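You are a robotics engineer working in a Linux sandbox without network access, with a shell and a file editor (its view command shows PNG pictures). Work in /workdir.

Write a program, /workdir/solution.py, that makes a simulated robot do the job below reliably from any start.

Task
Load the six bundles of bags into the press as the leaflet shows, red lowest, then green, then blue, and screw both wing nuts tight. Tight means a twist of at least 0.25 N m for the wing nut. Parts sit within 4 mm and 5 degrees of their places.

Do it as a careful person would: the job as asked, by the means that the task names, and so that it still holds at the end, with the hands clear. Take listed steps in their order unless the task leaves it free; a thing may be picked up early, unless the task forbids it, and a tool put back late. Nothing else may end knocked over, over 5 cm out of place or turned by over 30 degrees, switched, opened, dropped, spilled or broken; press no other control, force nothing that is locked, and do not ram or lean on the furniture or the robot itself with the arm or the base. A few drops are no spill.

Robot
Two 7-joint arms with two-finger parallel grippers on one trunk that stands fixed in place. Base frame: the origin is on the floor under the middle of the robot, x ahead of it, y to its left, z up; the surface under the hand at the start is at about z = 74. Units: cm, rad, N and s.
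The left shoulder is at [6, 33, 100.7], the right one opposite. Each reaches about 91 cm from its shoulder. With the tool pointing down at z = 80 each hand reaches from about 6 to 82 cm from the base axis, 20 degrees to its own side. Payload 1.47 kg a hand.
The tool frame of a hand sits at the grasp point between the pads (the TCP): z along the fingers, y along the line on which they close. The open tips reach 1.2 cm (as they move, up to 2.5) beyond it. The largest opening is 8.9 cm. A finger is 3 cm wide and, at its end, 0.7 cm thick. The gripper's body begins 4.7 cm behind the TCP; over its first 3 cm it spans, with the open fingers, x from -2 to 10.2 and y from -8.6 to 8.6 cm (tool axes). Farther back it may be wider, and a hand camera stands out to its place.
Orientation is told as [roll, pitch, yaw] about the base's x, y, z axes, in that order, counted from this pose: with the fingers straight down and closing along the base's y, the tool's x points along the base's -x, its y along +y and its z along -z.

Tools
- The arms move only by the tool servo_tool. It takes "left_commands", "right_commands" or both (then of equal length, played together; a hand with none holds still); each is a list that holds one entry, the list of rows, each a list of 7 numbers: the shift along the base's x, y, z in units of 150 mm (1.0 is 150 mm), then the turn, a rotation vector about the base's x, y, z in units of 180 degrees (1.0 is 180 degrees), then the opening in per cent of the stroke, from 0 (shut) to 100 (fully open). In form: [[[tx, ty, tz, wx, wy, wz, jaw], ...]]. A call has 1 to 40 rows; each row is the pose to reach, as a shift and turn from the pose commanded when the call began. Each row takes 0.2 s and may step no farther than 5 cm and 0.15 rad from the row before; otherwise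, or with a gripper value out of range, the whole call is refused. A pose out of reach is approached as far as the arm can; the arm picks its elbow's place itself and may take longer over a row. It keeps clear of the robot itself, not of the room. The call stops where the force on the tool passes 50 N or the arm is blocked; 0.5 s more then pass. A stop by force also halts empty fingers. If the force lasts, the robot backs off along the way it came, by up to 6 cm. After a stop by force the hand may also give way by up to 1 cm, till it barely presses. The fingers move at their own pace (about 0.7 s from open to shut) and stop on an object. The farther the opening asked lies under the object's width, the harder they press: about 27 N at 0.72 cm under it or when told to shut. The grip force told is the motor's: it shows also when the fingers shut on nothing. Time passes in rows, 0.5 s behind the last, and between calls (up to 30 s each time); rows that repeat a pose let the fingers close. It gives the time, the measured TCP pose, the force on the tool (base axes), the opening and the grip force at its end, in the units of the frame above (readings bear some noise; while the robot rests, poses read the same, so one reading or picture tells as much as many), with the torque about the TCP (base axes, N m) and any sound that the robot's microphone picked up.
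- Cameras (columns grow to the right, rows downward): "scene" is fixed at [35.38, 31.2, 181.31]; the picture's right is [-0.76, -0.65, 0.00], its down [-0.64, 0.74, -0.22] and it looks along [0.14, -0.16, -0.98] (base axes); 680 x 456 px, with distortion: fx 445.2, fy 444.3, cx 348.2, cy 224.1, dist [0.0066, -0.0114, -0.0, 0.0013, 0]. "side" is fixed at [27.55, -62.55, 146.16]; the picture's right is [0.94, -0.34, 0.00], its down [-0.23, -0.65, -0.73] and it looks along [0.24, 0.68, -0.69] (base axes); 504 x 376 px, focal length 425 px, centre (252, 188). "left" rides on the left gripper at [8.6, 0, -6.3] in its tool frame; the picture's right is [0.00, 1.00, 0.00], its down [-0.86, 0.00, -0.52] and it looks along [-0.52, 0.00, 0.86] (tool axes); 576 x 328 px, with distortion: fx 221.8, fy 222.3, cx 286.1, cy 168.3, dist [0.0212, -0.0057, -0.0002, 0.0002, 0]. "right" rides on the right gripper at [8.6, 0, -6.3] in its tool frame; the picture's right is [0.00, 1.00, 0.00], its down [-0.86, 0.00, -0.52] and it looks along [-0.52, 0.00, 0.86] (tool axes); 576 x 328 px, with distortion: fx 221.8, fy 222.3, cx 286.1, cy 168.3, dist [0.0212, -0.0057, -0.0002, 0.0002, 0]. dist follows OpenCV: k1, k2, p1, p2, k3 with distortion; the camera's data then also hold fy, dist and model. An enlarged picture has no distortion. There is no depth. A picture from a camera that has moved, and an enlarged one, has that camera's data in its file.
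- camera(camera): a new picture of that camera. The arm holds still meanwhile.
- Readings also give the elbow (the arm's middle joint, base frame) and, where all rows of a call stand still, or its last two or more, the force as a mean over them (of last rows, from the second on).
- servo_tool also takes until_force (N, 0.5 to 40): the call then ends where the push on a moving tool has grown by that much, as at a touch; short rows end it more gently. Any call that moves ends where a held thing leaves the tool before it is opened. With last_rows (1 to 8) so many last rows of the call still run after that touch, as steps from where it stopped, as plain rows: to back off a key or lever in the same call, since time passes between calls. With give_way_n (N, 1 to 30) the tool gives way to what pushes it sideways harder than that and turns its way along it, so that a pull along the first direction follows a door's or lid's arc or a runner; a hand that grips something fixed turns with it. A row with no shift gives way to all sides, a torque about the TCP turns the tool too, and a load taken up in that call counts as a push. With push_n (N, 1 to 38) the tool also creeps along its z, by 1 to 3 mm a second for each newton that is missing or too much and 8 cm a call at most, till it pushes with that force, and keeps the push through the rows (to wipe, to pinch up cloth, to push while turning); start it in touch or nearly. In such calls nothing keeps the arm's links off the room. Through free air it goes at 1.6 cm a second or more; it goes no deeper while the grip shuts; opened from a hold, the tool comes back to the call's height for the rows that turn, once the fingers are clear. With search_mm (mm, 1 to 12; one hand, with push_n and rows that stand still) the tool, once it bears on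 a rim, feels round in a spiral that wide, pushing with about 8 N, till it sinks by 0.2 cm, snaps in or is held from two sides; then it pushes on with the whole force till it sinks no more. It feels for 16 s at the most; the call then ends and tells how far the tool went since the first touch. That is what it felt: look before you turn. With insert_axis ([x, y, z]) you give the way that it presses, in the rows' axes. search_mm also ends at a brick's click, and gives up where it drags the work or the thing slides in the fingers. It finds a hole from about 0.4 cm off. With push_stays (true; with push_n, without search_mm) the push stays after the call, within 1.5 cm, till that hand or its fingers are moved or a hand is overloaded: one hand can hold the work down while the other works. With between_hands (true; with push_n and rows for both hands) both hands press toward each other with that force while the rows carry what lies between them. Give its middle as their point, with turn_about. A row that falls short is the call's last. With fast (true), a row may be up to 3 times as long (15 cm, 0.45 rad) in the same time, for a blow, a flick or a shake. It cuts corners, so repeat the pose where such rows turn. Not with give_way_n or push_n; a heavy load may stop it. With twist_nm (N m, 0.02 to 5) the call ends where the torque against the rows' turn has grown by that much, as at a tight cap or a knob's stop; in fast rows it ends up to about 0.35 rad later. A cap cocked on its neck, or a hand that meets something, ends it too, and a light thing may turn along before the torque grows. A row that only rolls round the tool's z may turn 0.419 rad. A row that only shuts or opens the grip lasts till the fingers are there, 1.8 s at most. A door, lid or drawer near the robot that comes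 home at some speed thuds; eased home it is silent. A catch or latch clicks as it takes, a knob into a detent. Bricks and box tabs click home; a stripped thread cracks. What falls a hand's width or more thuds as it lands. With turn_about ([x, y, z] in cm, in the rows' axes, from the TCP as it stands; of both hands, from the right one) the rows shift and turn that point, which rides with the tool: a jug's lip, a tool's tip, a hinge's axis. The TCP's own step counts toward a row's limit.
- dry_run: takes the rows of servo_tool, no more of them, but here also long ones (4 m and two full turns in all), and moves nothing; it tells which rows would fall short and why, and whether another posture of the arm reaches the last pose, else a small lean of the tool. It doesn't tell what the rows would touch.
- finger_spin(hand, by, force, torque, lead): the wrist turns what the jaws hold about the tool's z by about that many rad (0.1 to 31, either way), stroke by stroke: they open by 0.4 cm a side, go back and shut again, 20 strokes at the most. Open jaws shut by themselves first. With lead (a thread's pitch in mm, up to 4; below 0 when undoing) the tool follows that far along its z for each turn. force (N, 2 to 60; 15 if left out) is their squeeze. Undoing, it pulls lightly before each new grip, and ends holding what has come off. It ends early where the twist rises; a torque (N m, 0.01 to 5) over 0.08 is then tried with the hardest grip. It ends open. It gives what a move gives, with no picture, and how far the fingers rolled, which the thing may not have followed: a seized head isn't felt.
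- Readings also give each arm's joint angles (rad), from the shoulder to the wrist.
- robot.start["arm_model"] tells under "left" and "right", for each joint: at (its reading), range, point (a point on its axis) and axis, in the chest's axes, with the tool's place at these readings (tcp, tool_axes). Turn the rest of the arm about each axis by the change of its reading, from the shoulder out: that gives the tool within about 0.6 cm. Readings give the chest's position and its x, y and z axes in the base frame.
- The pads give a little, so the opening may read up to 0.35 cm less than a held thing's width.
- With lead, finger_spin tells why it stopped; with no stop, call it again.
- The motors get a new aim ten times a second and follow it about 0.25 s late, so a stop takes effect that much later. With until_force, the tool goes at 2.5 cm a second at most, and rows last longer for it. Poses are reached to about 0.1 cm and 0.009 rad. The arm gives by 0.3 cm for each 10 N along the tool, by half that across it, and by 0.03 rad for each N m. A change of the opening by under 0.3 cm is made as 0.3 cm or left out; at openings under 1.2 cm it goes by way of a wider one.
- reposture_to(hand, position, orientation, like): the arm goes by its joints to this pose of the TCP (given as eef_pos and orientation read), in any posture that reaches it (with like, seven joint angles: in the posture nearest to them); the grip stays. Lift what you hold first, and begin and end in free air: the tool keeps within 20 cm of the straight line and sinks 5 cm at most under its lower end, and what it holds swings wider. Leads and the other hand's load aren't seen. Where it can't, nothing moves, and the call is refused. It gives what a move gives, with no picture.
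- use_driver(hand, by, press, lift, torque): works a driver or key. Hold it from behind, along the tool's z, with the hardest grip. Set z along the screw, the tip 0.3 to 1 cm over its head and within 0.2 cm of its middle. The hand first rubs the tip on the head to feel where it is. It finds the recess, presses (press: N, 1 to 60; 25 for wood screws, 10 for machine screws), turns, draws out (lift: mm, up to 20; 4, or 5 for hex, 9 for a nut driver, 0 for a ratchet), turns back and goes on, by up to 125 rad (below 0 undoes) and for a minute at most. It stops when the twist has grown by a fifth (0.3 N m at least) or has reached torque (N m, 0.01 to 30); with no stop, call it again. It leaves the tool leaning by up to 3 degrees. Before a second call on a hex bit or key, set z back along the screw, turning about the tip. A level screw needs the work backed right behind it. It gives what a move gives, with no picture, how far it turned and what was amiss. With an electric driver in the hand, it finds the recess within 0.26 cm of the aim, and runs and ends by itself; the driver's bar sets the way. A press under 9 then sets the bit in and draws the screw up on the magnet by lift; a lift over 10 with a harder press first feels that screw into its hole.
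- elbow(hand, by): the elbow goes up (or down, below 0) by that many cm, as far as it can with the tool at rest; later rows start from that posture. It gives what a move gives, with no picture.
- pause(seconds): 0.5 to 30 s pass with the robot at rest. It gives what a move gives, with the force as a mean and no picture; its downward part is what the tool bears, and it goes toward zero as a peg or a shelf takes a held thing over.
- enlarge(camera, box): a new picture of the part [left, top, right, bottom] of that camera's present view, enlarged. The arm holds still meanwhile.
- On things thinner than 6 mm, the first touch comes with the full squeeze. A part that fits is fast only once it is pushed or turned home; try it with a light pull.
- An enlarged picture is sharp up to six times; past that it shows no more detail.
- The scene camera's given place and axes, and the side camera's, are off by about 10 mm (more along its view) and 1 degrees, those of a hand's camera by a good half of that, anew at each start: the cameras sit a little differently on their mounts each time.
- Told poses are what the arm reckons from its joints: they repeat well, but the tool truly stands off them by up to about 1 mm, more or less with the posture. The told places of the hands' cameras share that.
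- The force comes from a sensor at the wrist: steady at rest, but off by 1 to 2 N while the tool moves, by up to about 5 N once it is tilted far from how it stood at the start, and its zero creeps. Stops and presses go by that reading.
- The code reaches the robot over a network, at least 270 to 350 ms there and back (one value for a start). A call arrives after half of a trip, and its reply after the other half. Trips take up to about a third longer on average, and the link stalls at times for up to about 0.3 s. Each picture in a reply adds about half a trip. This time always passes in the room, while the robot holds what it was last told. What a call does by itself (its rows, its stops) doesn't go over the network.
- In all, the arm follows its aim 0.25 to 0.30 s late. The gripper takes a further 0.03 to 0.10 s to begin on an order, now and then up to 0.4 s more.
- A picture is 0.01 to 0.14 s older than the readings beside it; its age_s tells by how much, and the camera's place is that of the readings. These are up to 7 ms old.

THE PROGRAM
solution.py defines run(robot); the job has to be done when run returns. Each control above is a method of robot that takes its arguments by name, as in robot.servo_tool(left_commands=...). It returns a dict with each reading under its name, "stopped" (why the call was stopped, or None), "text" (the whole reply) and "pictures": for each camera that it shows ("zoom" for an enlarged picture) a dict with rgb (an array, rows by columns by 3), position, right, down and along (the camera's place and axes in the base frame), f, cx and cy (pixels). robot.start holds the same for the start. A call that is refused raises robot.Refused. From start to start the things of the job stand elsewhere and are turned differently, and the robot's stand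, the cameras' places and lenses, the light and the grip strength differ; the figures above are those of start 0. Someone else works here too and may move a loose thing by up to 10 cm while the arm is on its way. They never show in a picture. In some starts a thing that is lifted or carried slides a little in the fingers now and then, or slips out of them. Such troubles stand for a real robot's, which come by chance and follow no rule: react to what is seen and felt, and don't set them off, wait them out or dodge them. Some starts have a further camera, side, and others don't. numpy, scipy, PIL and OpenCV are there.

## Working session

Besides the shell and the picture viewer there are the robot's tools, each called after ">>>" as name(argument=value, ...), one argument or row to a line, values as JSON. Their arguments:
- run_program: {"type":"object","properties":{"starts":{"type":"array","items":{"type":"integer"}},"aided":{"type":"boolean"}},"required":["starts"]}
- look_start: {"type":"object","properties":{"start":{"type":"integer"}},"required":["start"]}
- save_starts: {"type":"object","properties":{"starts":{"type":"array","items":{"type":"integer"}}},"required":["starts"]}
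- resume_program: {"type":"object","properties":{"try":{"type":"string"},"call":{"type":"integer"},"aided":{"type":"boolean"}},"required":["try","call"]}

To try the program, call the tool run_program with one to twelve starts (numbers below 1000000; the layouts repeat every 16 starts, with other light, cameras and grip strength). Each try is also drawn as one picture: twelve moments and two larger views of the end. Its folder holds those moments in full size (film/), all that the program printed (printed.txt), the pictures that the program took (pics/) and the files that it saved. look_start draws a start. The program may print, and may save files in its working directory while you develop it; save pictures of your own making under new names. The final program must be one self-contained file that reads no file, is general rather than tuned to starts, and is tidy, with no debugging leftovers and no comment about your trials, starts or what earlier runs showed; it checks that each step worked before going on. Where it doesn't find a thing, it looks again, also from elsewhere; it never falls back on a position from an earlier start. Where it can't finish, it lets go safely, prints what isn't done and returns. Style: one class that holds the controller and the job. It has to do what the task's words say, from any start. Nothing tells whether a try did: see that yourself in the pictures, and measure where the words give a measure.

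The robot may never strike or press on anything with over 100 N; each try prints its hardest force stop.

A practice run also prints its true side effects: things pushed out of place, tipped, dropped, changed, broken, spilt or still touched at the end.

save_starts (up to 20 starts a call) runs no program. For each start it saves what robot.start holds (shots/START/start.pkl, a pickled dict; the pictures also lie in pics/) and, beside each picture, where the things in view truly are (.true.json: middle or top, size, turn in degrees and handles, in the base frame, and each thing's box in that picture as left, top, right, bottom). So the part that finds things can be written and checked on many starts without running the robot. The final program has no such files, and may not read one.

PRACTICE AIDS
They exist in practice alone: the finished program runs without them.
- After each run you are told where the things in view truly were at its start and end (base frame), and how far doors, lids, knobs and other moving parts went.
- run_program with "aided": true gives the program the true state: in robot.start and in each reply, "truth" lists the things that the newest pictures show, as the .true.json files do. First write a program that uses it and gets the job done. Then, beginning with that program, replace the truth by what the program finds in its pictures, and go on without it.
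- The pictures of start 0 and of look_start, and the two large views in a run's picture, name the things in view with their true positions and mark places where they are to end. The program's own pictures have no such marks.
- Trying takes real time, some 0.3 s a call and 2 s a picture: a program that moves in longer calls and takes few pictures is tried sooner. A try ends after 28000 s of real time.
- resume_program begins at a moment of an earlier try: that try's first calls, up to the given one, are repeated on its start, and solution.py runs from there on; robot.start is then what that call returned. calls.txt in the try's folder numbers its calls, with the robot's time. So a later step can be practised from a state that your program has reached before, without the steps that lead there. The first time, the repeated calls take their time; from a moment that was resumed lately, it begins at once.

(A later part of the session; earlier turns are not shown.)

```bash
cd /workdir; cat src/c_arm.py; cat src/e_base.py
```

```text
# ---------------------------------------------------------------- arm kinematics, many postures at once

HAND_DOWN = np.diag([-1.0, 1.0, -1.0])
STRAIGHT_ELBOW = 0.4
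BALLS = np.array([      # they cover the arm: link, place from the shoulder (ahead, outward, up) and radius
    (2, 0, 0, 19, 5), (2, 5.3, 7, 29.3, 6), (2, 5.3, -1, 29.3, 6), (3, -2.5, 7, 36.5, 5.5), (3, -2.5, 0, 37, 5.5),
    (3, -2.5, 0, 46, 5), (4, -2.5, 5, 54, 4.5), (4, -2.5, 6.5, 62.5, 4.5), (4, -2.5, 0, 63.5, 5.5),
    (5, -10.1, 0, 65, 5.5), (5, -10.1, 0, 71, 4.8)])


def reading(reply, side):
    return frame(reply[f"{side}_eef_pos"], Rotation.from_euler("xyz", reply[f"{side}_orientation"]).as_matrix() @ HAND_DOWN)


def joint_chain(start, side):
    """The arm's axes, joints, tool and covering balls in the base frame, with all joints at zero."""
    told = start["arm_model"][side]
    chest = frame(start["chest position"], Rotation.from_matrix(np.transpose(start["chest axes"])).as_matrix())
    axes = np.array(told["axis"], float) @ chest[:3, :3].T
    tool = frame(told["tcp"], Rotation.from_matrix(np.transpose(told["tool_axes"])).as_matrix())
    chain = Record(axes=axes / np.linalg.norm(axes, axis=1)[:, None], points=apply(chest, told["point"]),
                   tool=chest @ tool, limits=np.array(told["range"], float).T)
    chain.tool, chain.axes, chain.points, _ = (values[0] for values in forward(chain, -np.array([told["at"]])))
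    chain.balls = chain.points[0] + BALLS[:, 1:4] * (1, np.sign(chain.points[0, 1]), 1)
    return chain


def forward(chain, angles):
    """The tool poses, each joint's axis and a point on it, and how each link has moved."""
    cross = np.cross(np.eye(3), chain.axes[:, None])
    angles = angles[..., None, None]
    turns = np.eye(3) + np.sin(angles) * cross + (1 - np.cos(angles)) * (cross @ cross)
    links = np.tile(np.eye(4), (len(angles), 7, 1, 1))
    links[..., :3, :3], links[..., :3, 3] = turns, chain.points - (turns @ chain.points[..., None])[..., 0]
    for joint in range(1, 7):
        links[:, joint] = links[:, joint - 1] @ links[:, joint]
    axes, points = ((links[..., :3, :3] @ vectors[..., None])[..., 0] for vectors in (chain.axes, chain.points))
    return links[:, 6] @ chain.tool, axes, points + links[..., :3, 3], links


def arm_balls(chain, angles):
    links = forward(chain, angles)[3][:, BALLS[:, 0].astype(int)]
    return (links[..., :3, :3] @ chain.balls[..., None])[..., 0] + links[..., :3, 3]


def pursue(chain, angles, goals, steps, swing=None):
    """Move toward the goals by least joint motion, as the servo does. Gives the angles and who has arrived.

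    With `swing`, the upper arm's roll also seeks that angle and the forearm's its middle.
    """
    for step in range(steps + 1):
        poses, axes, points, _ = forward(chain, angles)
        miss = np.c_[(goals - poses)[:, :3, 3] / 100, turn_of(goals[:, :3, :3] @ poses[:, :3, :3].transpose(0, 2, 1))]
        if step == steps:
            return angles, np.abs(miss).max(1) < 0.002
        slopes = np.concatenate([np.cross(axes, poses[:, None, :3, 3] - points) / 100, axes], 2)
        pull = np.zeros((len(angles), 7, 1))
        if swing is not None and step < steps - 3:
            pull[:, 2, 0], pull[:, 4, 0] = 0.6 * (swing - angles[:, 2]), -0.12 * angles[:, 4]
        rows = slopes.transpose(0, 2, 1)
        change = pull + slopes @ np.linalg.solve(rows @ slopes + 1e-4 * np.eye(6), miss[..., None] - rows @ pull)
        angles = angles + change[..., 0] / np.maximum(1, np.abs(change).max(1) / 0.4)
        angles[:, 3] = np.maximum(angles[:, 3], STRAIGHT_ELBOW + 0.15)


def postures(chain, goals, swing=0.0):
    """An elbow-up posture for each goal, and whether it reaches that."""
    out = goals[:, :3, 3] - 25 * goals[:, :3, 2] - chain.points[0]
    angles = np.tile([0, 0.1, 0, 1.6, 0, 1.1, 0], (len(goals), 1))
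    straight_ahead = forward(chain, angles[:1])[0][0, :3, 3] - chain.points[0]
    angles[:, 0] = wrap(bearing(out.T) - bearing(straight_ahead)) * np.sign(chain.axes[0, 2])
    poses = forward(chain, angles)[0]
    rest = Rotation.from_matrix(poses[:, :3, :3].transpose(0, 2, 1) @ goals[:, :3, :3]).as_quat()
    angles[:, 6] = wrap(2 * np.arctan2(rest[:, 2], rest[:, 3])) * roll_sense(chain)
    angles, arrived = pursue(chain, angles, goals, 24, swing)
    angles[:, 6] = wrap(angles[:, 6])
    return angles, arrived


def roll_sense(chain):
    """Whether the last joint turns the tool about its z (1) or the other way (-1)."""
    return np.sign(chain.axes[6] @ chain.tool[:3, 2])


def strain(chain, angles):
    """A cost for postures near a joint's end, a stretched elbow or a straight wrist; infinite if too near."""
    room = np.minimum(angles - chain.limits[0], chain.limits[1] - angles).min(-1)
    bend = angles[..., 3] - STRAIGHT_ELBOW
    cost = (4 * np.maximum(0, 0.45 - room) + 4 * np.maximum(0, 0.7 - bend)
            + 4 * np.maximum(0, 0.35 - np.abs(angles[..., 5])) + 0.5 * angles[..., 2] ** 2 + 0.2 * angles[..., 4] ** 2)
    return np.where((room > 0.12) & (bend > 0.28), cost, np.inf)


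# ---------------------------------------------------------------- the controller and the job

TABLE = 74.0
HIGH = 104.0            # the hands travel no lower than this
HOVER = 8.0             # from this far above its place a hand looks and then feels its way down
EASY = 5.0              # a way that costs less is neither cramped nor strained
SIDES = ("left", "right")
RESTS = {               # how the small parts may rest: height over the table, and whether on their side
    "washer": [(PEG, False), (0, False)], "buffer": [(0, False), (0, True)], "nut": [(0, True), (0, False)]}
SWINGS = {"left": (0, -0.5, -1, 0.5, 1), "right": (0, -0.6, 0.6)}       # rolls of the upper arm to choose from


class Mishap(Exception):
    """A step did not go as it should have."""


class PressLoader:
    def __init__(self, robot):
        self.robot, self.state = robot, robot.start
        self.arms = [Record(side=side, chain=joint_chain(robot.start, side), opening=OPEN, load=None, hold=None,
                            grip=None, way=None,
                            mount=inverse(reading(robot.start, side)) @ camera_pose(robot.start["pictures"][side]),
                            gain=colour_gain(robot.start["pictures"][side]["rgb"])) for side in SIDES]
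        self.parts, self.stack, self.bed = [], [], None
        self.edges, self.clutter = None, None
        self.random, self.mishaps = np.random.default_rng(0), 0

    # ------------------------------------------------------------ readings and plain moves

    def pose(self, arm):
        return reading(self.state, arm.side)

    def angles(self, arm):
        return np.array(self.state[f"{arm.side}_joint angles"])

    def gap(self, arm):
        return self.state[f"{arm.side}_finger_gap"]

    def call(self, control, **arguments):
        try:
            self.state = control(**arguments)
        except self.robot.Refused as refusal:
            raise Mishap(str(refusal)) from refusal

    def play(self, arm, steps, **options):
        """Run rows of (shift, turn, opening). Tells whether a guard among the options ended them."""
        rows = [[*(np.asarray(shift) / 15), *(np.asarray(twist) / np.pi), np.clip(100 * opening / OPEN, 0, 100)]
                for shift, twist, opening in steps]
        self.call(self.robot.servo_tool, **{f"{arm.side}_commands": [np.array(rows).tolist()]}, **options)
        arm.opening = steps[-1][2]
        if self.state["stopped"] and not options:
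            raise Mishap(self.state["stopped"])
        return bool(self.state["stopped"])

    def move(self, arm, goal, pace=3.5, **options):
        start = self.pose(arm)
        shift, twist = (goal - start)[:3, 3], turn_of(goal[:3, :3] @ start[:3, :3].T)
        count = min(38, int(max(np.linalg.norm(shift) / pace, np.linalg.norm(twist) / 0.12)) + 1)
        shares = np.r_[np.arange(1, count + 1) / count, [] if options else [1, 1]]
        return self.play(arm, [(shift * share, twist * share, arm.opening) for share in shares], **options)

    def lift(self, arm, height, **options):
        return self.move(arm, shifted(self.pose(arm), UP * height), **options)

    def set_opening(self, arm, opening):
        if abs(opening - arm.opening) > 0.01:
            self.play(arm, [(np.zeros(3), np.zeros(3), opening)] * 2)

    def look(self, arm, at=None, zoom=1.0):
        """A view from the arm's camera, enlarged around a point if one is given."""
        hand = self.pose(arm)
        blockers = [(gripper(round(self.gap(arm), 1)).in_view, hand)]
        if at is None:
            return make_view(self.robot.camera(camera=arm.side)["pictures"][arm.side], hand @ arm.mount, arm.gain, blockers)
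        whole = self.robot.start["pictures"][arm.side]
        size = np.array(whole["rgb"].shape[1::-1])
        middle = project(Record(pose=hand @ arm.mount, focal=whole["f"], centre=size / 2), at)
        corner = np.clip(middle - size / zoom / 2, 0, size - size / zoom)
        box = np.r_[corner, corner + size / zoom].astype(int).tolist()
        return make_view(self.robot.enlarge(camera=arm.side, box=box)["pictures"]["zoom"], hand @ arm.mount, arm.gain, blockers)

    # ------------------------------------------------------------ keeping clear

    def things(self, *but):
        """The shapes and poses of the parts whose places are known, except those in a hand or named."""
        but = [*but, *(arm.load for arm in self.arms)]
        return [(KINDS[part.name].shape, part.pose) for part in self.parts if part not in but]

    def room_around(self, points):
        """How far the points are from the walls and from the clutter."""
        room = (self.edges[:3, 3] - points @ self.edges[:3, :3].T).min(-1)
        if self.clutter is None:
            return room
        cubes = np.moveaxis(points - (*ROOM_LOW, TABLE), -1, 0)
        return np.minimum(room, ndimage.map_coordinates(self.clutter, cubes, order=1, mode="nearest"))

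    def clearances(self, shape, pose, things):
        """How far a shape stays from the table, from the room, and from each of the things that are near."""
        points, middle = apply(pose, shape.points), apply(pose, shape.middle)
        found = [points[:, 2].min() - TABLE, self.room_around(points).min()]
        for other, place in things:
            back = inverse(place)
            if distances(other, apply(back, middle[None]))[0] < shape.radius + 2:
                ours, theirs = apply(back, points), apply(inverse(pose) @ place, other.points)
                found.append(min(distances(other, ours[near_box(other, ours, 2.5)]).min(initial=9),
                                 distances(shape, theirs[near_box(shape, theirs, 2.5)]).min(initial=9)))
        return np.array(found)

    def arm_clearance(self, arm, path, things):
        """How far the arm's links stay from the room and the things, at each posture of a path."""
        balls = arm_balls(arm.chain, path)
        room = np.minimum(self.room_around(balls), balls[..., 2] - TABLE)
        for shape, pose in things:
            room = np.minimum(room, distances(shape, apply(inverse(pose), balls.reshape(-1, 3))).reshape(room.shape))
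        return (room - BALLS[:, 4]).min(1)

    def hand_risk(self, hand, opening, things):
        """A cost for how near the hand comes to anything at this pose; infinite if too near."""
        shapes = gripper(round(opening, 1))
        body = self.clearances(shapes.body, hand, things)
        if body.min() < 0.45:
            return np.inf
        fingers = self.clearances(shapes.fingers, hand, things)
        return 2 * np.maximum(0, 0.7 - fingers[1:]).sum() + np.maximum(0, 2 - body).sum() if fingers.min() > 0.04 else np.inf

    # ------------------------------------------------------------ planning ways

    def cheapest(self, options):
        """Of (least cost, function that works out a plan), the plan that is about the cheapest; None if none is good.

        After mishaps the choice is loosened, so that the same one isn't met again and again.
        """
        best, least = None, np.inf
        extras = self.random.random(len(options)) * min(4, max(0, self.mishaps - 1))
        for number in np.argsort(extras + [bound for bound, _ in options]):
            bound, work_out = options[number]
            if not bound + extras[number] + 0.5 < least:
                break
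            plan = work_out()
            if plan.cost + extras[number] < least:
                best, least = plan, plan.cost + extras[number]
        return best

    def follow(self, arm, angles, waypoints, counts):
        """The postures that the servo will pass on its way through the poses, for many ways at once."""
        path, arrived = [angles], np.ones(len(angles), bool)
        for start, end, count in zip(waypoints, waypoints[1:], counts):
            twist = turn_of(end[:, :3, :3] @ start[:, :3, :3].transpose(0, 2, 1))
            for share in np.arange(1, count + 1) / count:
                goals = start + share * (end - start)
                goals[:, :3, :3] = Rotation.from_rotvec(share * twist).as_matrix() @ start[:, :3, :3]
                angles, there = pursue(arm.chain, angles, goals, 3)
                path.append(angles)
                arrived &= there
        path = np.stack(path, 1)
        jerk = np.abs(np.diff(path, axis=1)).max((1, 2))
        cost = strain(arm.chain, path).max(1) + 5 * np.maximum(0, jerk - 0.2)
        return path, np.where(arrived, cost, np.inf)

    def descents(self, arm, goals, rise, asides):
        """For each goal, ways down to it from travelling height: the postures along them and their costs."""
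        inward = (arm.chain.points[0] - goals[:, :3, 3]) * (1, 1, 0)
        inward /= np.linalg.norm(inward, axis=1)[:, None]
        hovers = goals.copy()
        hovers[:, 2, 3] += rise
        lookouts = hovers.copy()
        lookouts[:, :3, 3] += asides
        variants = list(product(SWINGS[arm.side], (0, 4, 9)))
        paths, costs = np.zeros((len(goals), len(variants), 13, 7)), np.full((len(goals), len(variants)), np.inf)
        which, variant = np.nonzero(postures(arm.chain, goals)[1][:, None] & np.ones(len(variants), bool))
        if len(which):
            swings, pulls = np.array(variants)[variant].T
            highs = lookouts[which]
            highs[:, :3, 3] += pulls[:, None] * inward[which]
            highs[:, 2, 3] = np.maximum(highs[:, 2, 3], HIGH)
            angles, reached = postures(arm.chain, highs, swings)
            path, cost = self.follow(arm, angles, [highs, lookouts[which], hovers[which], goals[which]], (5, 2, 5))
            paths[which, variant], costs[which, variant] = path, np.where(reached, cost + 0.04 * pulls, np.inf)
        return paths, costs

    def way_finder(self, arm, goals, rise, opening, things, load=None, asides=0):
        """The least costs that the goals may have, and a function that gives a goal's true cost and clear way."""
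        _, first, index = np.unique(goals.reshape(-1, 16).round(2) + 0.0, axis=0, return_index=True, return_inverse=True)
        goals, asides, index = goals[first], (np.zeros((len(goals), 3)) + asides)[first], index.ravel()
        paths, costs = self.descents(arm, goals, rise, asides)

        def risk_along(hands):
            worst = 0
            for hand in hands:
                worst = max(worst, self.hand_risk(hand, opening, things)) if worst < np.inf else worst
            return worst

        @lru_cache(None)
        def clear_way(number, grip):
            best, goal = Record(cost=np.inf), goals[number]
            risk = self.hand_risk(goal, opening, things)
            if risk < np.inf:
                risk += risk_along(shifted(goal, UP * height) for height in np.linspace(0, rise, int(rise / 2) + 1)[1:])
            for variant in np.argsort(costs[number]):
                cost, path = costs[number, variant] + risk, paths[number, variant]
                if not cost < best.cost:
                    break
                room = self.arm_clearance(arm, path, things).min()
                cost += 0.5 * max(0, 4 - room)
                if room > 1.2 and cost < best.cost:
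                    hands = forward(arm.chain, path[:6])[0]
                    cost += risk_along(hands[::-1])
                    if cost < best.cost and (load is None or all(
                            self.clearances(load, hand @ np.reshape(grip, (4, 4)), things).min() > 0.8 for hand in hands)):
                        best = Record(cost=cost, path=path, high=hands[0], goal=goal, rise=rise, aside=asides[number])
            return best

        def way(number, grip=UPRIGHT):
            return clear_way(index[number], tuple(grip.ravel().round(2)))

        return costs.min(1)[index], way

    def hand_room(self, arm, path):
        """How far the hand and its load stay from everything, the other hand too, at each posture of a path."""
        things, shapes, room = self.things(), gripper(round(self.gap(arm), 1)), []
        other, = (self.pose(each)[:3, 3] for each in self.arms if each is not arm)
        for hand in forward(arm.chain, path)[0]:
            carried = [(KINDS[arm.load.name].shape, hand @ arm.grip)] if arm.load else []
            room.append(min(np.linalg.norm(hand[:3, 3] - other) - 20, *(self.clearances(shape, pose, things).min()
                            for shape, pose in [(shapes.fingers, hand), (shapes.body, hand), *carried])))
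        return np.array(room)

    def travel(self, arm, end):
        """Go by the joints to a posture at travelling height, by way of another if the direct way isn't clear."""
        start, things = self.angles(arm), self.things()
        middle, random = (start + end) / 2, self.random
        vias = start + random.uniform(0, 1, (400, 1)) * (end - start) + random.normal(0, 0.25, (400, 7)) * (1, 1, 1, 1, 0, 1, 0)
        vias = np.r_[[middle], vias[np.isfinite(strain(arm.chain, vias))]]
        paths = np.concatenate([np.linspace(start, vias, 12, axis=1), np.linspace(vias, end, 12, axis=1)[:, 1:]], 1)
        room = self.arm_clearance(arm, paths.reshape(-1, 7), things).reshape(paths.shape[:2])
        lack = np.maximum(0, np.minimum(2.5, np.linspace(room[0, 0], room[0, -1], 23)) - room)
        sunk = room.min(1) < min(1.2, room[0, 0] - 0.1, room[0, -1] - 0.1)
        costs = np.linalg.norm(np.diff(paths, axis=1)[..., :6], axis=2).sum(1) + lack.max(1) + 10 * sunk
        costs[0] -= 0.7
        needed = min(2, self.hand_room(arm, np.array([start, end])).min() - 0.3)
        for number in np.argsort(costs)[:40]:
            if room[number].min() > min(1.2, room[0, 0] - 0.5) and self.hand_room(arm, paths[number]).min() > needed:
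                for station in [vias[number], end] if number else [end]:
                    self.swing_to(arm, station)
                return
        raise Mishap("there is no clear way")

    def swing_to(self, arm, end):
        """Move the joints evenly, in pieces that are short enough for the hand's way to be nearly straight."""
        path = np.linspace(self.angles(arm), end, 9)
        hands = forward(arm.chain, path)[0]
        points = hands[:, :3, 3]
        if (np.linalg.norm(points - np.linspace(points[0], points[-1], 9), axis=1).max() > 14
                or points[:, 2].min() < points[[0, -1], 2].min() - 3):
            self.swing_to(arm, path[4])
        orientation = Rotation.from_matrix(hands[-1, :3, :3] @ HAND_DOWN).as_euler("xyz")
        try:
            self.call(self.robot.reposture_to, hand=arm.side, position=points[-1].tolist(),
                      orientation=orientation.tolist(), like=end.tolist())
        except Mishap:
            if not arm.load:
                raise
            any(self.move(arm, hand, until_force=8) for hand in forward(arm.chain, np.linspace(self.angles(arm), end, 7)[1:])[0])
        if self.state["stopped"]:
            raise Mishap(self.state["stopped"])

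    def travel_to_any(self, arm, goals, costs):
        """Go to the cheapest of these poses that the arm can take up in the clear. Tells whether there was one."""
        ways, things = [], self.things()
        for swing in SWINGS[arm.side]:
            angles, reached = postures(arm.chain, np.array(goals), swing)
            room = self.arm_clearance(arm, angles, things)
            cost = costs + strain(arm.chain, angles) + 0.5 * np.maximum(0, 4 - room)
            ways += [(cost[n], angles[n], goals[n]) for n in np.flatnonzero(reached & (room > 1.5) & np.isfinite(cost))]
        clear = (angles for _, angles, goal in sorted(ways, key=lambda way: way[0])
                 if self.clearances(gripper(OPEN).body, goal, things).min() > 2.5)
        for angles in islice(clear, 3):
            with suppress(Mishap):
                self.travel(arm, angles)
                return True
        return False

    def park(self, arm):
        shoulder = arm.chain.points[0]
        if np.linalg.norm((self.pose(arm)[:3, 3] - shoulder)[:2]) > 28:
            shares = np.array([1.15, 1, 0.85, 0.7])
            self.travel_to_any(arm, [frame((30, shoulder[1] * share, 110), tool_axes(0)) for share in shares], -3 * shares)

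    def make_room_for(self, arm):
        for other in self.arms:
            if other is not arm:
                self.park(other)

    # ------------------------------------------------------------ getting to know the cell

    def view_of(self, arm, point, distance, variety=0.0):
        """A view from travelling height, as straight down on the point as the arm can give; None if it can't."""
        out = bearing(point - arm.chain.points[0])
        goals, costs = [], []
        for side, lean in product(np.arange(-3, 4) * 30 * DEG, np.array([15, 31, 45, 58]) * DEG):
            axes = tool_axes(out + side, lean)
            sight = axes @ arm.mount[:3, 2]
            goal = frame(point + sight * distance / sight[2] - axes @ arm.mount[:3, 3], axes)
            goals.append(shifted(goal, UP * max(0, HIGH + 1 - goal[2, 3])))
            costs.append(3 * np.arccos(-sight[2]) + 0.3 * abs(side) + variety * self.random.random())
        self.make_room_for(arm)
        self.set_opening(arm, OPEN)
        return self.look(arm) if self.travel_to_any(arm, goals, np.array(costs)) else None

    def calibrate(self, arm, views):
        """Find how the camera sits on the hand from views of the bed, and put the views right."""
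        shape = KINDS["bed"].shape
        marks = np.array([(x, y, 2) for x in (-10, 10) for y in (-5, 5)] + [(x, 0, ROD_TOP) for x in (-ROD, ROD)])
        hands = [view.pose @ inverse(arm.mount) for view in views]
        for doubt in (1.0, 0.4):
            seen, near = [], self.bed.pose[:3, 3]
            for view, hand in zip(views, hands):
                for _, guess in spot([view], "bed", TABLE, near - 4, near + 4)[:1]:
                    found = fit([view], shape, guess, doubt * np.array([0.5, 0.5, 1, DEG, DEG, 2.5 * DEG]), searches=(1, 0.5, 0.2))
                    if found.support > 0.7 and found.points > 600:
                        local = inverse(view.pose) @ found.pose
                        seen.append((hand @ arm.mount, local, (25 / np.linalg.norm(local[:3, 3])) ** 2))
            if len(seen) < 3:
                raise Mishap("the bed can't be measured")

            def changed(x):
                return frame(x[:3], turn(x[3:6])), self.bed.pose @ flat(x[6], x[7], 0, x[8])

            def misses(x):
                change, bed = changed(x)
                pairs = [(camera @ change @ local, weight) for camera, local, weight in seen]
                return np.r_[np.concatenate([weight * (apply(pose, marks * np.sign(pose[:3, 0] @ bed[:3, 0]) ** np.array([1, 1, 0]))
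                                                       - apply(bed, marks)).ravel() for pose, weight in pairs]), 0.03 * x[:3], 2 * x[3:6]]

            change, self.bed.pose = changed(least_squares(misses, np.zeros(9), loss="soft_l1", f_scale=0.1).x)
            arm.mount = arm.mount @ change
            for view, hand in zip(views, hands):
                view.pose = hand @ arm.mount

    def first_look(self, arm):
        """Find the bed and calibrate the arm's camera on it."""
        shoulder, views = arm.chain.points[0], []
        for x, share in ((50, 0.55), (68, 0.1), (68, 0.8)):
            views += filter(None, [self.view_of(arm, np.array([x, shoulder[1] * share, TABLE]), 47)])
            beds = spot(views, "bed", TABLE, (25, -70), (100, 70))
            if self.bed is None and beds and beds[0][0] > 0.55:
                self.bed = Record(name="bed", pose=beds[0][1], seat=UPRIGHT)
                self.parts, self.stack = [self.bed], [self.bed]
            if self.bed:
                break
        else:
            raise Mishap("the press bed is nowhere to be seen")
        out = self.bed.pose[:3, 3] - shoulder
        place = shoulder + heading(bearing(out)) * min(np.hypot(*out[:2]), 61)
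        for side in np.array([-140, -50, 50, 140]) * DEG:
            if self.travel_to_any(arm, [frame((*place[:2], HIGH), tool_axes(bearing(out) + side))], np.zeros(1)):
                views.append(self.look(arm))
        self.calibrate(arm, views)
        return views

    def survey(self):
        """Calibrate both cameras, and learn where the walls, the parts and all other things are."""
        pictures = self.robot.start["pictures"].values()
        self.edges = table_edges([make_view(each, camera_pose(each), colour_gain(each["rgb"])) for each in pictures], TABLE)
        self.edges[:, 3] -= 4
        views = []
        for arm, inner in zip(self.arms, (1, 2)):
            views += self.first_look(arm)
            self.edges[inner] = table_edges(views, TABLE)[inner]
            outer = np.sign(arm.chain.points[0, 1]) * min(self.edges[inner, 3] - 11, 42)
            for x, y in ((74, 0.3 * outer), (79, outer)):
                views += filter(None, [self.view_of(arm, np.array([x, y, TABLE]), 40)])
        self.edges = table_edges(views, TABLE)
        for name in KINDS:
            self.take_stock(name, views)
        views += self.search(self.bed.pose[:3, 3], views)
        self.clutter = clutter_field(views, self.things(), self.edges, TABLE)
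        return views

    def resting(self, name, pose, views, blockers):
        """Fit a part that rests near this pose to the better of the two nearest views."""
        shape = KINDS[name].shape
        middle = apply(pose, shape.middle)
        views = [view for view in views if in_sight(view, apply(pose, shape.points[::5]), view.blockers).mean() > 0.3]
        views.sort(key=lambda view: np.linalg.norm(view.pose[:3, 3] - middle))
        yaw = 0.01 if is_round(name, lies(pose)) else 3 if shape.radius > 4 else 10
        spread = [0.35, 0.35, 0.05, 0.2 * DEG, 0.2 * DEG, yaw * DEG]
        fits = [fit([view], shape, pose, spread, blockers=blockers) for view in views[:2]]
        return max(fits, key=lambda each: each.support * each.points ** 0.3, default=Record(support=0.0, points=0))

    def missing(self, name):
        return KINDS[name].count - sum(part.name == name for part in self.parts)

    def take_stock(self, name, views):
        """Add the missing parts of this kind that the views show."""
        strips = [part for part in self.parts if part.name == "strip"]
        found = []
        for height, lying in RESTS.get(name, [(0, False)]) if self.missing(name) else ():
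            for score, guess in spot(views, name, TABLE + height, (18, -75), (100, 70), lying, self.things()):
                if name == "washer" and strips and (height == PEG) != beside(KINDS["strip"].shape, strips[0].pose, guess[:3, 3], 0):
                    continue
                seen = self.resting(name, guess, views, self.things())
                if score * seen.support ** 2 > 0.4:
                    found.append((score * seen.support ** 2, seen.pose))
        for _, pose in sorted(found, key=lambda each: -each[0]):
            middle = apply(pose, KINDS[name].shape.middle)
            if self.missing(name) and all(np.linalg.norm(middle - apply(part.pose, KINDS[name].shape.middle)) > 2.5
                                          for part in self.parts if part.name == name):
                self.parts.append(Record(name=name, pose=pose, seat=None))

    def gone(self, part, view):
        """Whether the view shows bare table where the part was."""
        shape = KINDS[part.name].shape
        points = apply(part.pose, shape.middle + 0.7 * (shape.points - shape.middle))
        return sampled(view.masks["bare"], project(view, points)[None]).mean() > (0.75 if part.name == "nut" else 0.4)

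    def search(self, near, earlier=()):
        """Look for the missing parts, first around a point and then from ever farther places. Gives the views."""
        near, views = np.r_[near[:2], TABLE], []
        places = level_grid((38, -48), (80, 45), TABLE, 20).reshape(-1, 3)
        places = places[np.argsort(np.linalg.norm(places - near, axis=1))]
        for number, point in enumerate([near, near, *places]):
            if not any(self.missing(layer.name) for layer in LAYERS):
                break
            arms = sorted(self.arms, key=lambda arm: np.linalg.norm(arm.chain.points[0] - point))
            view = self.view_of(arms[number == 1], point, 38, variety=min(number, 2))
            if view:
                views.append(view)
                self.parts = [part for part in self.parts if part not in self.loose() or not self.gone(part, view)]
                for name in KINDS:
                    self.take_stock(name, [view])
        return views
```

```bash
cd /workdir; cat src/f_plan.py src/g_carry.py src/i_job.py
```

```text
    # ------------------------------------------------------------ choosing what to carry, how and where

    def loose(self, name=None):
        return [part for part in self.parts if part.seat is None and part.name != "strip" and name in (None, part.name)]

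    def seat_place(self, seat, threaded):
        """A place in the press: `seat` is the part's pose in the bed's frame."""
        rise = ROD_TOP + 2.5 - seat[2, 3] if threaded else HOVER
        return Record(pose=self.bed.pose @ seat, seat=seat, threaded=threaded, rise=rise, cost=0.0)

    def table_places(self, part, upright=False):
        """A few free places on the table, handy for both arms, where the part may wait."""
        shape, things, places, chosen = KINDS[part.name].shape, self.things(part), [], []
        rest = ON_ITS_SIDE[part.name] if lies(part.pose) and not upright else UPRIGHT
        later = sum(self.things_when_due(part), [])
        handy, along = self.bed.pose[:3, 3] - (14, 0, 0), bearing(self.bed.pose[:3, 0])
        points = level_grid((30, -40), (66, 50), TABLE, 3).reshape(-1, 3)
        for point in points[np.argsort(np.linalg.norm(points - handy, axis=1))]:
            if len(chosen) < 3 and all(np.linalg.norm(point - other) > 11 for other in chosen + [part.pose[:3, 3]]):
                here = []
                for angle in np.arange(8) * np.pi / 4:
                    pose = flat(*point, along + angle) @ rest
                    if pose[0, 2] > -0.3 and self.clearances(shape, pose, things)[1:].min() > 2.2:
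                        here.append(Record(pose=pose, seat=None, threaded=False, rise=HOVER,
                                           cost=0.05 * np.linalg.norm(point - handy) + abs(np.sin(angle))))
                if here and self.pick_cost(part.name, here[0].pose, later, EASY) < EASY:
                    chosen.append(point)
                    places += here
        return places

    def standing_places(self):
        """Places on the beam where a nut can be stood upright, to be taken anew from above."""
        return [Record(pose=self.bed.pose @ flat(0, 0, BEAM_TOP, side + askew * DEG), seat=None, threaded=False, rise=HOVER,
                       cost=0.01 * abs(askew)) for side, askew in product((0, np.pi), (-40, -20, 0, 20, 40))]

    def asides(self, arm, name, goals):
        """How far beside the rods a plate has to hover so that the camera sees their tips."""
        across = self.bed.pose[:3, 1] * {"board": 6, "top board": 6, "beam": 4}.get(name, 0)
        away = -goals[:, :3, 0] - 0.3 * heading(bearing(self.bed.pose[:3, 3] - arm.chain.points[0]))
        return np.sign(away @ across)[:, None] * across

    def carrying_options(self, arm, part, places):
        """Every way for this arm to bring the part to one of the places: (least cost, function that works it out)."""
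        shape, things = KINDS[part.name].shape, self.things(part)
        if arm.load is part:
            how, grips, bounds = arm.hold, [arm.grip], np.zeros(1)
        else:
            how = HOLDS[KINDS[part.name].colour, lies(part.pose)]
            hands, costs = grasps(part.pose, how, TABLE)
            bounds, pick = self.way_finder(arm, hands, HOVER, how.width + 1.2, things)
            grips, bounds = [inverse(hand) @ part.pose for hand in hands], bounds + costs
        pairs = [(number, place, place.pose @ inverse(grips[number]))
                 for number in np.flatnonzero(np.isfinite(bounds)) for place in places]
        pairs = [pair for pair in pairs if pair[2][2, 2] < 0.1]
        if not pairs:
            return []
        goals = np.array([goal for _, _, goal in pairs])
        put_bounds, put = self.way_finder(arm, goals, places[0].rise, how.width + 0.6, things, shape,
                                          self.asides(arm, part.name, goals) * places[0].threaded)

        def work_out(pair):
            number, place, _ = pairs[pair]
            plan = Record(arm=arm, part=part, hold=how, grip=grips[number], place=place, cost=place.cost)
            if arm.load is not part:
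                plan.pick = pick(number)
                plan.cost += costs[number] + plan.pick.cost
            if plan.cost < np.inf:
                plan.put = put(pair, plan.grip)
                plan.cost += plan.put.cost
            return plan

        return [(bounds[number] + place.cost + put_bounds[pair], partial(work_out, pair))
                for pair, (number, place, _) in enumerate(pairs)]

    def best_plan(self, parts, places):
        """The best way to bring one of the parts to one of the places; None if there is none."""
        options = []
        for part, arm in product(parts, self.arms):
            strays = [(KINDS[other.name].shape, other.pose) for other in self.loose() if other is not part]
            free = [place for place in places if self.clearances(KINDS[part.name].shape, place.pose, strays)[2:].min(initial=9) > 0]
            if all(each.load is None for each in self.arms) or arm.load is part:
                options += self.carrying_options(arm, part, free)
        return self.cheapest(options)

    def pick_cost(self, name, pose, things, limit=np.inf):
        """How hard it would be to pick a part at this pose from among these things; it stops at an easy way."""
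        how, best = HOLDS[KINDS[name].colour, lies(pose)], np.inf
        hands, _ = grasps(pose, how, TABLE)
        for arm in sorted(self.arms, key=lambda arm: np.linalg.norm(arm.chain.points[0] - pose[:3, 3])):
            bounds, way = self.way_finder(arm, hands, HOVER, how.width + 1.2, things)
            for number in np.argsort(bounds):
                if bounds[number] < min(best, limit):
                    best = min(best, way(number).cost)
                if best < EASY:
                    return best
        return best

    def things_when_due(self, part):
        """What will stand about when the part is due: the things beside the press, and the stack so far."""
        names = [layer.name for layer in LAYERS]
        due = len(names) - 1 - names[::-1].index(part.name)
        gone = [other for other in self.loose() if other.name not in names[due:]]
        stack = [(KINDS[layer.name].shape, self.bed.pose @ seat) for layer in LAYERS[:due] for seat in layer.seats]
        return self.things(part, *gone, *self.stack[1:]), stack

    def slides(self, part):
        """Shifts along the table that would let the part be picked up, each with the loose parts in its way."""
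        shape, others = KINDS[part.name].shape, [other for other in self.loose() if other is not part]
        fixed = self.things(part, *others)
        home, found = bearing(self.bed.pose[:3, 3] * (0, 1, 0) - part.pose[:3, 3]), []

        def room(things, shift, first):
            steps = np.linspace(0, shift, int(np.linalg.norm(shift)) + 1)
            rooms = [self.clearances(shape, shifted(part.pose, step), things)[first:].min(initial=9) for step in steps]
            return min(rooms) - min(0.6, rooms[0] - 0.1), rooms[-1]

        for length, angle in [(0, 0), *product((2.5, 5, 8, 12, 16), np.array([0, 1, -1, 2, -2, 3, -3, 4, -4]) * 25 * DEG)]:
            shift = length * heading(home + angle)
            if room(fixed, shift, 1)[0] > 0:
                rooms = [room([(KINDS[other.name].shape, other.pose)], shift, 2) for other in others]
                blockers = [other for other, (under_way, at_end) in zip(others, rooms) if under_way < 0 or at_end < 1.2]
                found.append((length + 15 * len(blockers), shift, blockers))
        for _, shift, blockers in sorted(found, key=lambda each: each[0]):
            if self.pick_cost(part.name, shifted(part.pose, shift), self.things(part, *blockers), EASY) < EASY:
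                yield shift, blockers

    def dragging_plan(self, part, shift):
        """How to slide a part with the fingertips pressed on its top; None if there is no way."""
        shape, things = KINDS[part.name].shape, self.things(part)
        top = apply(part.pose, UP * 0.6) + UP * 0.95 if lies(part.pose) else apply(part.pose, UP * shape.size[2])
        hands = np.array([frame(top - tool_axes(side, lean) @ (-1.5 * np.sign(lean), 0, tip(0)), tool_axes(side, lean))
                          for side, lean in product(np.arange(16) * np.pi / 8, np.array([-35, -20, 0, 20, 35, 45, 53]) * DEG)])

        def work_out(arm, way, number):
            press = way(number)
            if press.cost == np.inf:
                return press
            end = shifted(press.goal, shift)
            waypoints = [pose[None] for pose in (press.goal, end, shifted(end, UP * HOVER), press.high)]
            (path,), (cost,) = self.follow(arm, press.path[-1:], waypoints, (6, 3, 5))
            cost += press.cost + max(self.hand_risk(hand, 0, things) for hand in forward(arm.chain, path)[0])
            return Record(arm=arm, part=part, press=press, shift=shift,
                          cost=cost if self.arm_clearance(arm, path, things).min() > 1.2 else np.inf)

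        options = []
        for arm in self.arms:
            bounds, way = self.way_finder(arm, hands, HOVER, 0, things)
            options += [(bound, partial(work_out, arm, way, number)) for number, bound in enumerate(bounds)]
        return self.cheapest(options)

    def make_way(self, part, waiting=()):
        """Set the part aside, slide it, or do so with a part that is in its way. Tells whether anything was done."""
        effort = self.pick_cost(part.name, part.pose, self.things(part))
        plan = self.best_plan([part], self.table_places(part)) if effort < np.inf else None
        for shift, blockers in islice(self.slides(part), 0 if plan and effort < EASY else 4):
            if blockers:
                if len(waiting) < 2 and blockers[0] not in waiting and self.make_way(blockers[0], (*waiting, part)):
                    return True
            elif shift.any() and (drag := self.dragging_plan(part, shift)):
                self.drag(drag)
                return True
        if plan:
            self.carry(plan)
        return bool(plan)

    def free_seats(self, layer):
        return [seat for seat in layer.seats if not any(np.allclose(part.seat[:3, 3], seat[:3, 3]) for part in self.stack)]

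    def places_in(self, layer):
        """The free seats of a layer, at every turn that fits."""
        turns = 18 if is_round(layer.name) else 2
        return [self.seat_place(seat @ flat(0, 0, 0, 2 * np.pi * k / turns), "bundle" not in layer.name)
                for seat in self.free_seats(layer) for k in range(turns)]

    def clear_around_press(self):
        """Set aside the parts that the growing stack would put out of reach."""
        for part in self.loose():
            for _ in range(3):
                others, stack = self.things_when_due(part)
                if np.linalg.norm((part.pose - self.bed.pose)[:2, 3]) > 28:
                    break
                effort = self.pick_cost(part.name, part.pose, others + stack)
                if effort < EASY or effort <= self.pick_cost(part.name, part.pose, others) + 0.5 or not self.make_way(part):
                    break

    def bring(self, parts, places):
        """Carry one of the parts to one of the places, or else do something that makes this easier."""
        plan = self.best_plan(parts, places)
        if (plan and plan.cost < 2 * EASY) or not any(self.make_way(part) for part in ([plan.part] if plan else parts)):
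            if not plan:
                raise Mishap(f"there is no way to fetch a {parts[0].name}")
            self.carry(plan)

    # ------------------------------------------------------------ picking up and putting down

    def feel(self, arm, goal, force=2.5):
        """Go toward the goal till the hand is there or bears on something. Gives how far above it the hand ends."""
        self.move(arm, goal, pace=0.5, until_force=force)
        self.check_hold(arm)
        return self.pose(arm)[2, 3] - goal[2, 3]

    def holds(self, arm):
        return arm.load is not None and self.gap(arm) > arm.hold.width - 0.6 and self.state[f"{arm.side}_grip_force"] > 0.8

    def check_hold(self, arm):
        if arm.load and not self.holds(arm):
            raise Mishap(f"the {arm.load.name} is not in the fingers")

    def look_at(self, arm, part):
        shape = KINDS[part.name].shape
        pose = self.pose(arm) @ arm.grip if arm.load is part else part.pose
        return self.look(arm, apply(pose, shape.middle), 2) if shape.radius < 4 else self.look(arm)

    def measure_resting(self, arm, part):
        """Measure a loose part afresh. Gives its change of pose; it counts as missing if it isn't there."""
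        seen = self.resting(part.name, part.pose, [self.look_at(arm, part)], self.things(part))
        if seen.support < 0.55:
            self.parts.remove(part)
            raise Mishap(f"the {part.name} is not where it was")
        change, part.pose = seen.pose @ inverse(part.pose), seen.pose
        return change

    def measure_grip(self, arm, view, doubt):
        """See how the load sits in the fingers."""
        hand, shape = self.pose(arm), KINDS[arm.load.name].shape
        spread = np.array([0.5, 0.1, 0.4, DEG, 6 * DEG, DEG])
        for wider in (1, 3):
            seen = fit([view], shape, hand @ arm.grip, doubt * spread * wider ** np.array([1, 0, 1, 0, 1, 0]), hand[:3, :3])
            if seen.support > 0.6:
                arm.grip = inverse(hand) @ seen.pose
                return
        raise Mishap(f"the {arm.load.name} can't be made out in the fingers")

    def measure_seat(self, arm, view, place, doubt):
        """Where the view shows a place in the press to be: by the rods, or else by the tray that it lies in."""
        base = self.bed if place.threaded else next(part for part in self.stack[::-1] if "bundle" not in part.name)
        blockers = self.things(base) + ([(KINDS[arm.load.name].shape, self.pose(arm) @ arm.grip)] if arm.load else [])
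        seen = fit([view], KINDS[base.name].shape, self.bed.pose @ base.seat,
                   doubt * np.array([0.4, 0.4, 0.2, 0.3 * DEG, 0.3 * DEG, 1.5 * DEG]), blockers=blockers)
        if seen.support < 0.5 or np.linalg.norm((seen.pose - self.bed.pose @ base.seat)[:3, 3]) > 0.7:
            raise Mishap("the press is not where it was")
        return seen.pose @ inverse(base.seat) @ place.seat

    def approach(self, arm, part, way, opening):
        """Hover over a resting part and measure it afresh. Gives the way's goal, put right for that."""
        self.make_room_for(arm)
        self.set_opening(arm, opening)
        self.travel(arm, way.path[0])
        arm.way = way
        self.move(arm, shifted(way.goal, UP * way.rise))
        goal = self.measure_resting(arm, part) @ way.goal
        self.move(arm, shifted(goal, UP * way.rise))
        return goal

    def withdraw(self, arm):
        """Go straight up, and back to where the arm's way began."""
        if arm.way:
            height = arm.way.goal[2, 3] + arm.way.rise - self.pose(arm)[2, 3]
            if height > 0.5:
                self.lift(arm, height, pace=1.5)
            self.move(arm, arm.way.high)
            arm.way = None

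    def pick(self, plan):
        arm, part = plan.arm, plan.part
        goal = self.approach(arm, part, plan.pick, plan.hold.width + 1.2)
        left, before = self.feel(arm, goal), part.pose
        self.measure_resting(arm, part)
        if left > 0.3 or apart(before, part.pose, KINDS[part.name].shape) > 0.8:
            raise Mishap(f"the fingers don't fit around the {part.name}")
        arm.load, arm.hold, arm.grip = part, plan.hold, inverse(self.pose(arm)) @ part.pose
        self.set_opening(arm, plan.hold.width - plan.hold.squeeze)
        self.check_hold(arm)
        self.lift(arm, 3, pace=0.7)
        self.withdraw(arm)
        self.check_hold(arm)

    def aim(self, plan, doubt):
        """Measure the load and its place. Gives the hand's pose that brings the two together."""
        arm, place = plan.arm, plan.place
        view = self.look_at(arm, plan.part) if doubt < 1 else self.look(arm)
        self.measure_grip(arm, view, doubt)
        if apart(arm.grip, plan.grip, KINDS[plan.part.name].shape) > 0.8:
            raise Mishap(f"the {plan.part.name} has shifted in the fingers")
        return (place.pose if place.seat is None else self.measure_seat(arm, view, place, doubt)) @ inverse(arm.grip)

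    def lower(self, arm, goal, slack, beyond):
        """Lower the load to within `slack` of the goal. Where it catches, lift it and try again a little aside."""
        aim, centre, caught, tries = goal, goal, np.inf, 0
        while True:
            height = self.feel(arm, shifted(aim, -UP * beyond)) - beyond
            print("height", round(height, 2), end=" ")
            if height < slack + min(0.15, 0.04 * tries):
                return
            if height < caught - 0.5:
                centre, caught, tries = aim, height, 0
            tries += 1
            if tries > 10:
                raise Mishap(f"the {arm.load.name} does not go down to its place")
            aim = shifted(centre, 0.08 * np.sqrt(tries) * heading(2.4 * tries))
            aim = turned(aim, UP * (tries // 3) * (-1) ** tries * 0.25 * DEG, (aim @ arm.grip)[:3, 3])
            self.lift(arm, 0.7)
            self.move(arm, shifted(aim, UP * (height + 0.7)))

    def deliver(self, plan):
        arm, part, way, place = plan.arm, plan.part, plan.put, plan.place
        self.make_room_for(arm)
        self.travel(arm, way.path[0])
        self.check_hold(arm)
        goal = self.aim(plan, 1.0)
        arm.way = way
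        self.move(arm, shifted(goal, UP * way.rise + way.aside))
        goal = self.aim(plan, 0.6)
        self.move(arm, shifted(goal, UP * way.rise), pace=2)
        self.lower(arm, goal, *((0.4, 0.1) if place.threaded else (0.12, 0.6) if place.seat is not None else (0.5, 0.8)))
        part.pose, arm.load = place.pose, None
        self.set_opening(arm, arm.hold.width + 0.6)
        self.lift(arm, 2, pace=0.7)
        self.lift(arm, way.rise - 2, pace=2)
        if place.seat is None:
            self.measure_resting(arm, part)
        else:
            self.check_seat(arm, part, place)
        self.withdraw(arm)

    def check_seat(self, arm, part, place):
        """Count the part as loaded if it is seen in its seat."""
        view, shape = self.look(arm), KINDS[part.name].shape
        seat = self.measure_seat(arm, view, place, 0.6)
        seen = fit([view], shape, seat, [0.25, 0.25, 0.15, 1.5 * DEG, 1.5 * DEG, (0.01 if is_round(part.name) else 2) * DEG],
                   blockers=self.things(part))
        offset = apply(seen.pose, shape.middle) - apply(seat, shape.middle)
        askew = np.linalg.norm(turn_of(seen.pose[:3, :3] @ seat[:3, :3].T))
        print("seat", part.name, round(seen.support, 2), offset.round(2), round(askew / DEG, 1))
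        limits = (0.4, 0.6, 7 * DEG) if place.threaded else (0.28, 0.15, 2.2 * DEG)
        if seen.support < 0.55 or (np.array([np.hypot(*offset[:2]), offset[2], askew]) > limits).any():
            part.pose = seen.pose
            raise Mishap(f"the {part.name} is not in its seat")
        part.seat = place.seat
        self.stack.append(part)

    def carry(self, plan):
        if plan.arm.load is None:
            self.pick(plan)
        self.deliver(plan)

    def drag(self, plan):
        arm, part = plan.arm, plan.part
        goal = self.approach(arm, part, plan.press, 0)
        if 0.2 < self.feel(arm, shifted(goal, -UP * 0.8)) < 1.4:
            self.move(arm, shifted(self.pose(arm), plan.shift), pace=0.5, push_n=4, insert_axis=[0, 0, -1])
        self.withdraw(arm)
        self.parts.remove(part)
        self.search(part.pose[:3, 3] + plan.shift)

    def recover(self):
        """After a mishap: get the hands clear, and find out what is held and where the loose parts now are."""
        self.state = self.robot.pause(seconds=1.0)
        arm = max(self.arms, key=lambda arm: (arm.way is not None, arm.load is not None, self.pose(arm)[0, 3]))
        near = self.pose(arm)[:3, 3]
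        if arm.load and not self.holds(arm):
            self.parts.remove(arm.load)
            arm.load = None
        self.withdraw(arm)
        if not arm.load:
            self.search(near)

    # ------------------------------------------------------------ the job

    def advance(self, layer):
        """Take one step toward filling the layer."""
        held = [arm.load for arm in self.arms if arm.load]
        if not held:
            if not self.loose(layer.name):
                raise Mishap(f"a {layer.name} is missing")
            return self.bring(self.loose(layer.name), self.places_in(layer))
        plan = held[0].name == layer.name and self.best_plan(held, self.places_in(layer))
        plan = plan or self.best_plan(held, self.table_places(held[0]))
        if not plan:
            raise Mishap(f"there is no place to put the {held[0].name}")
        self.deliver(plan)
```

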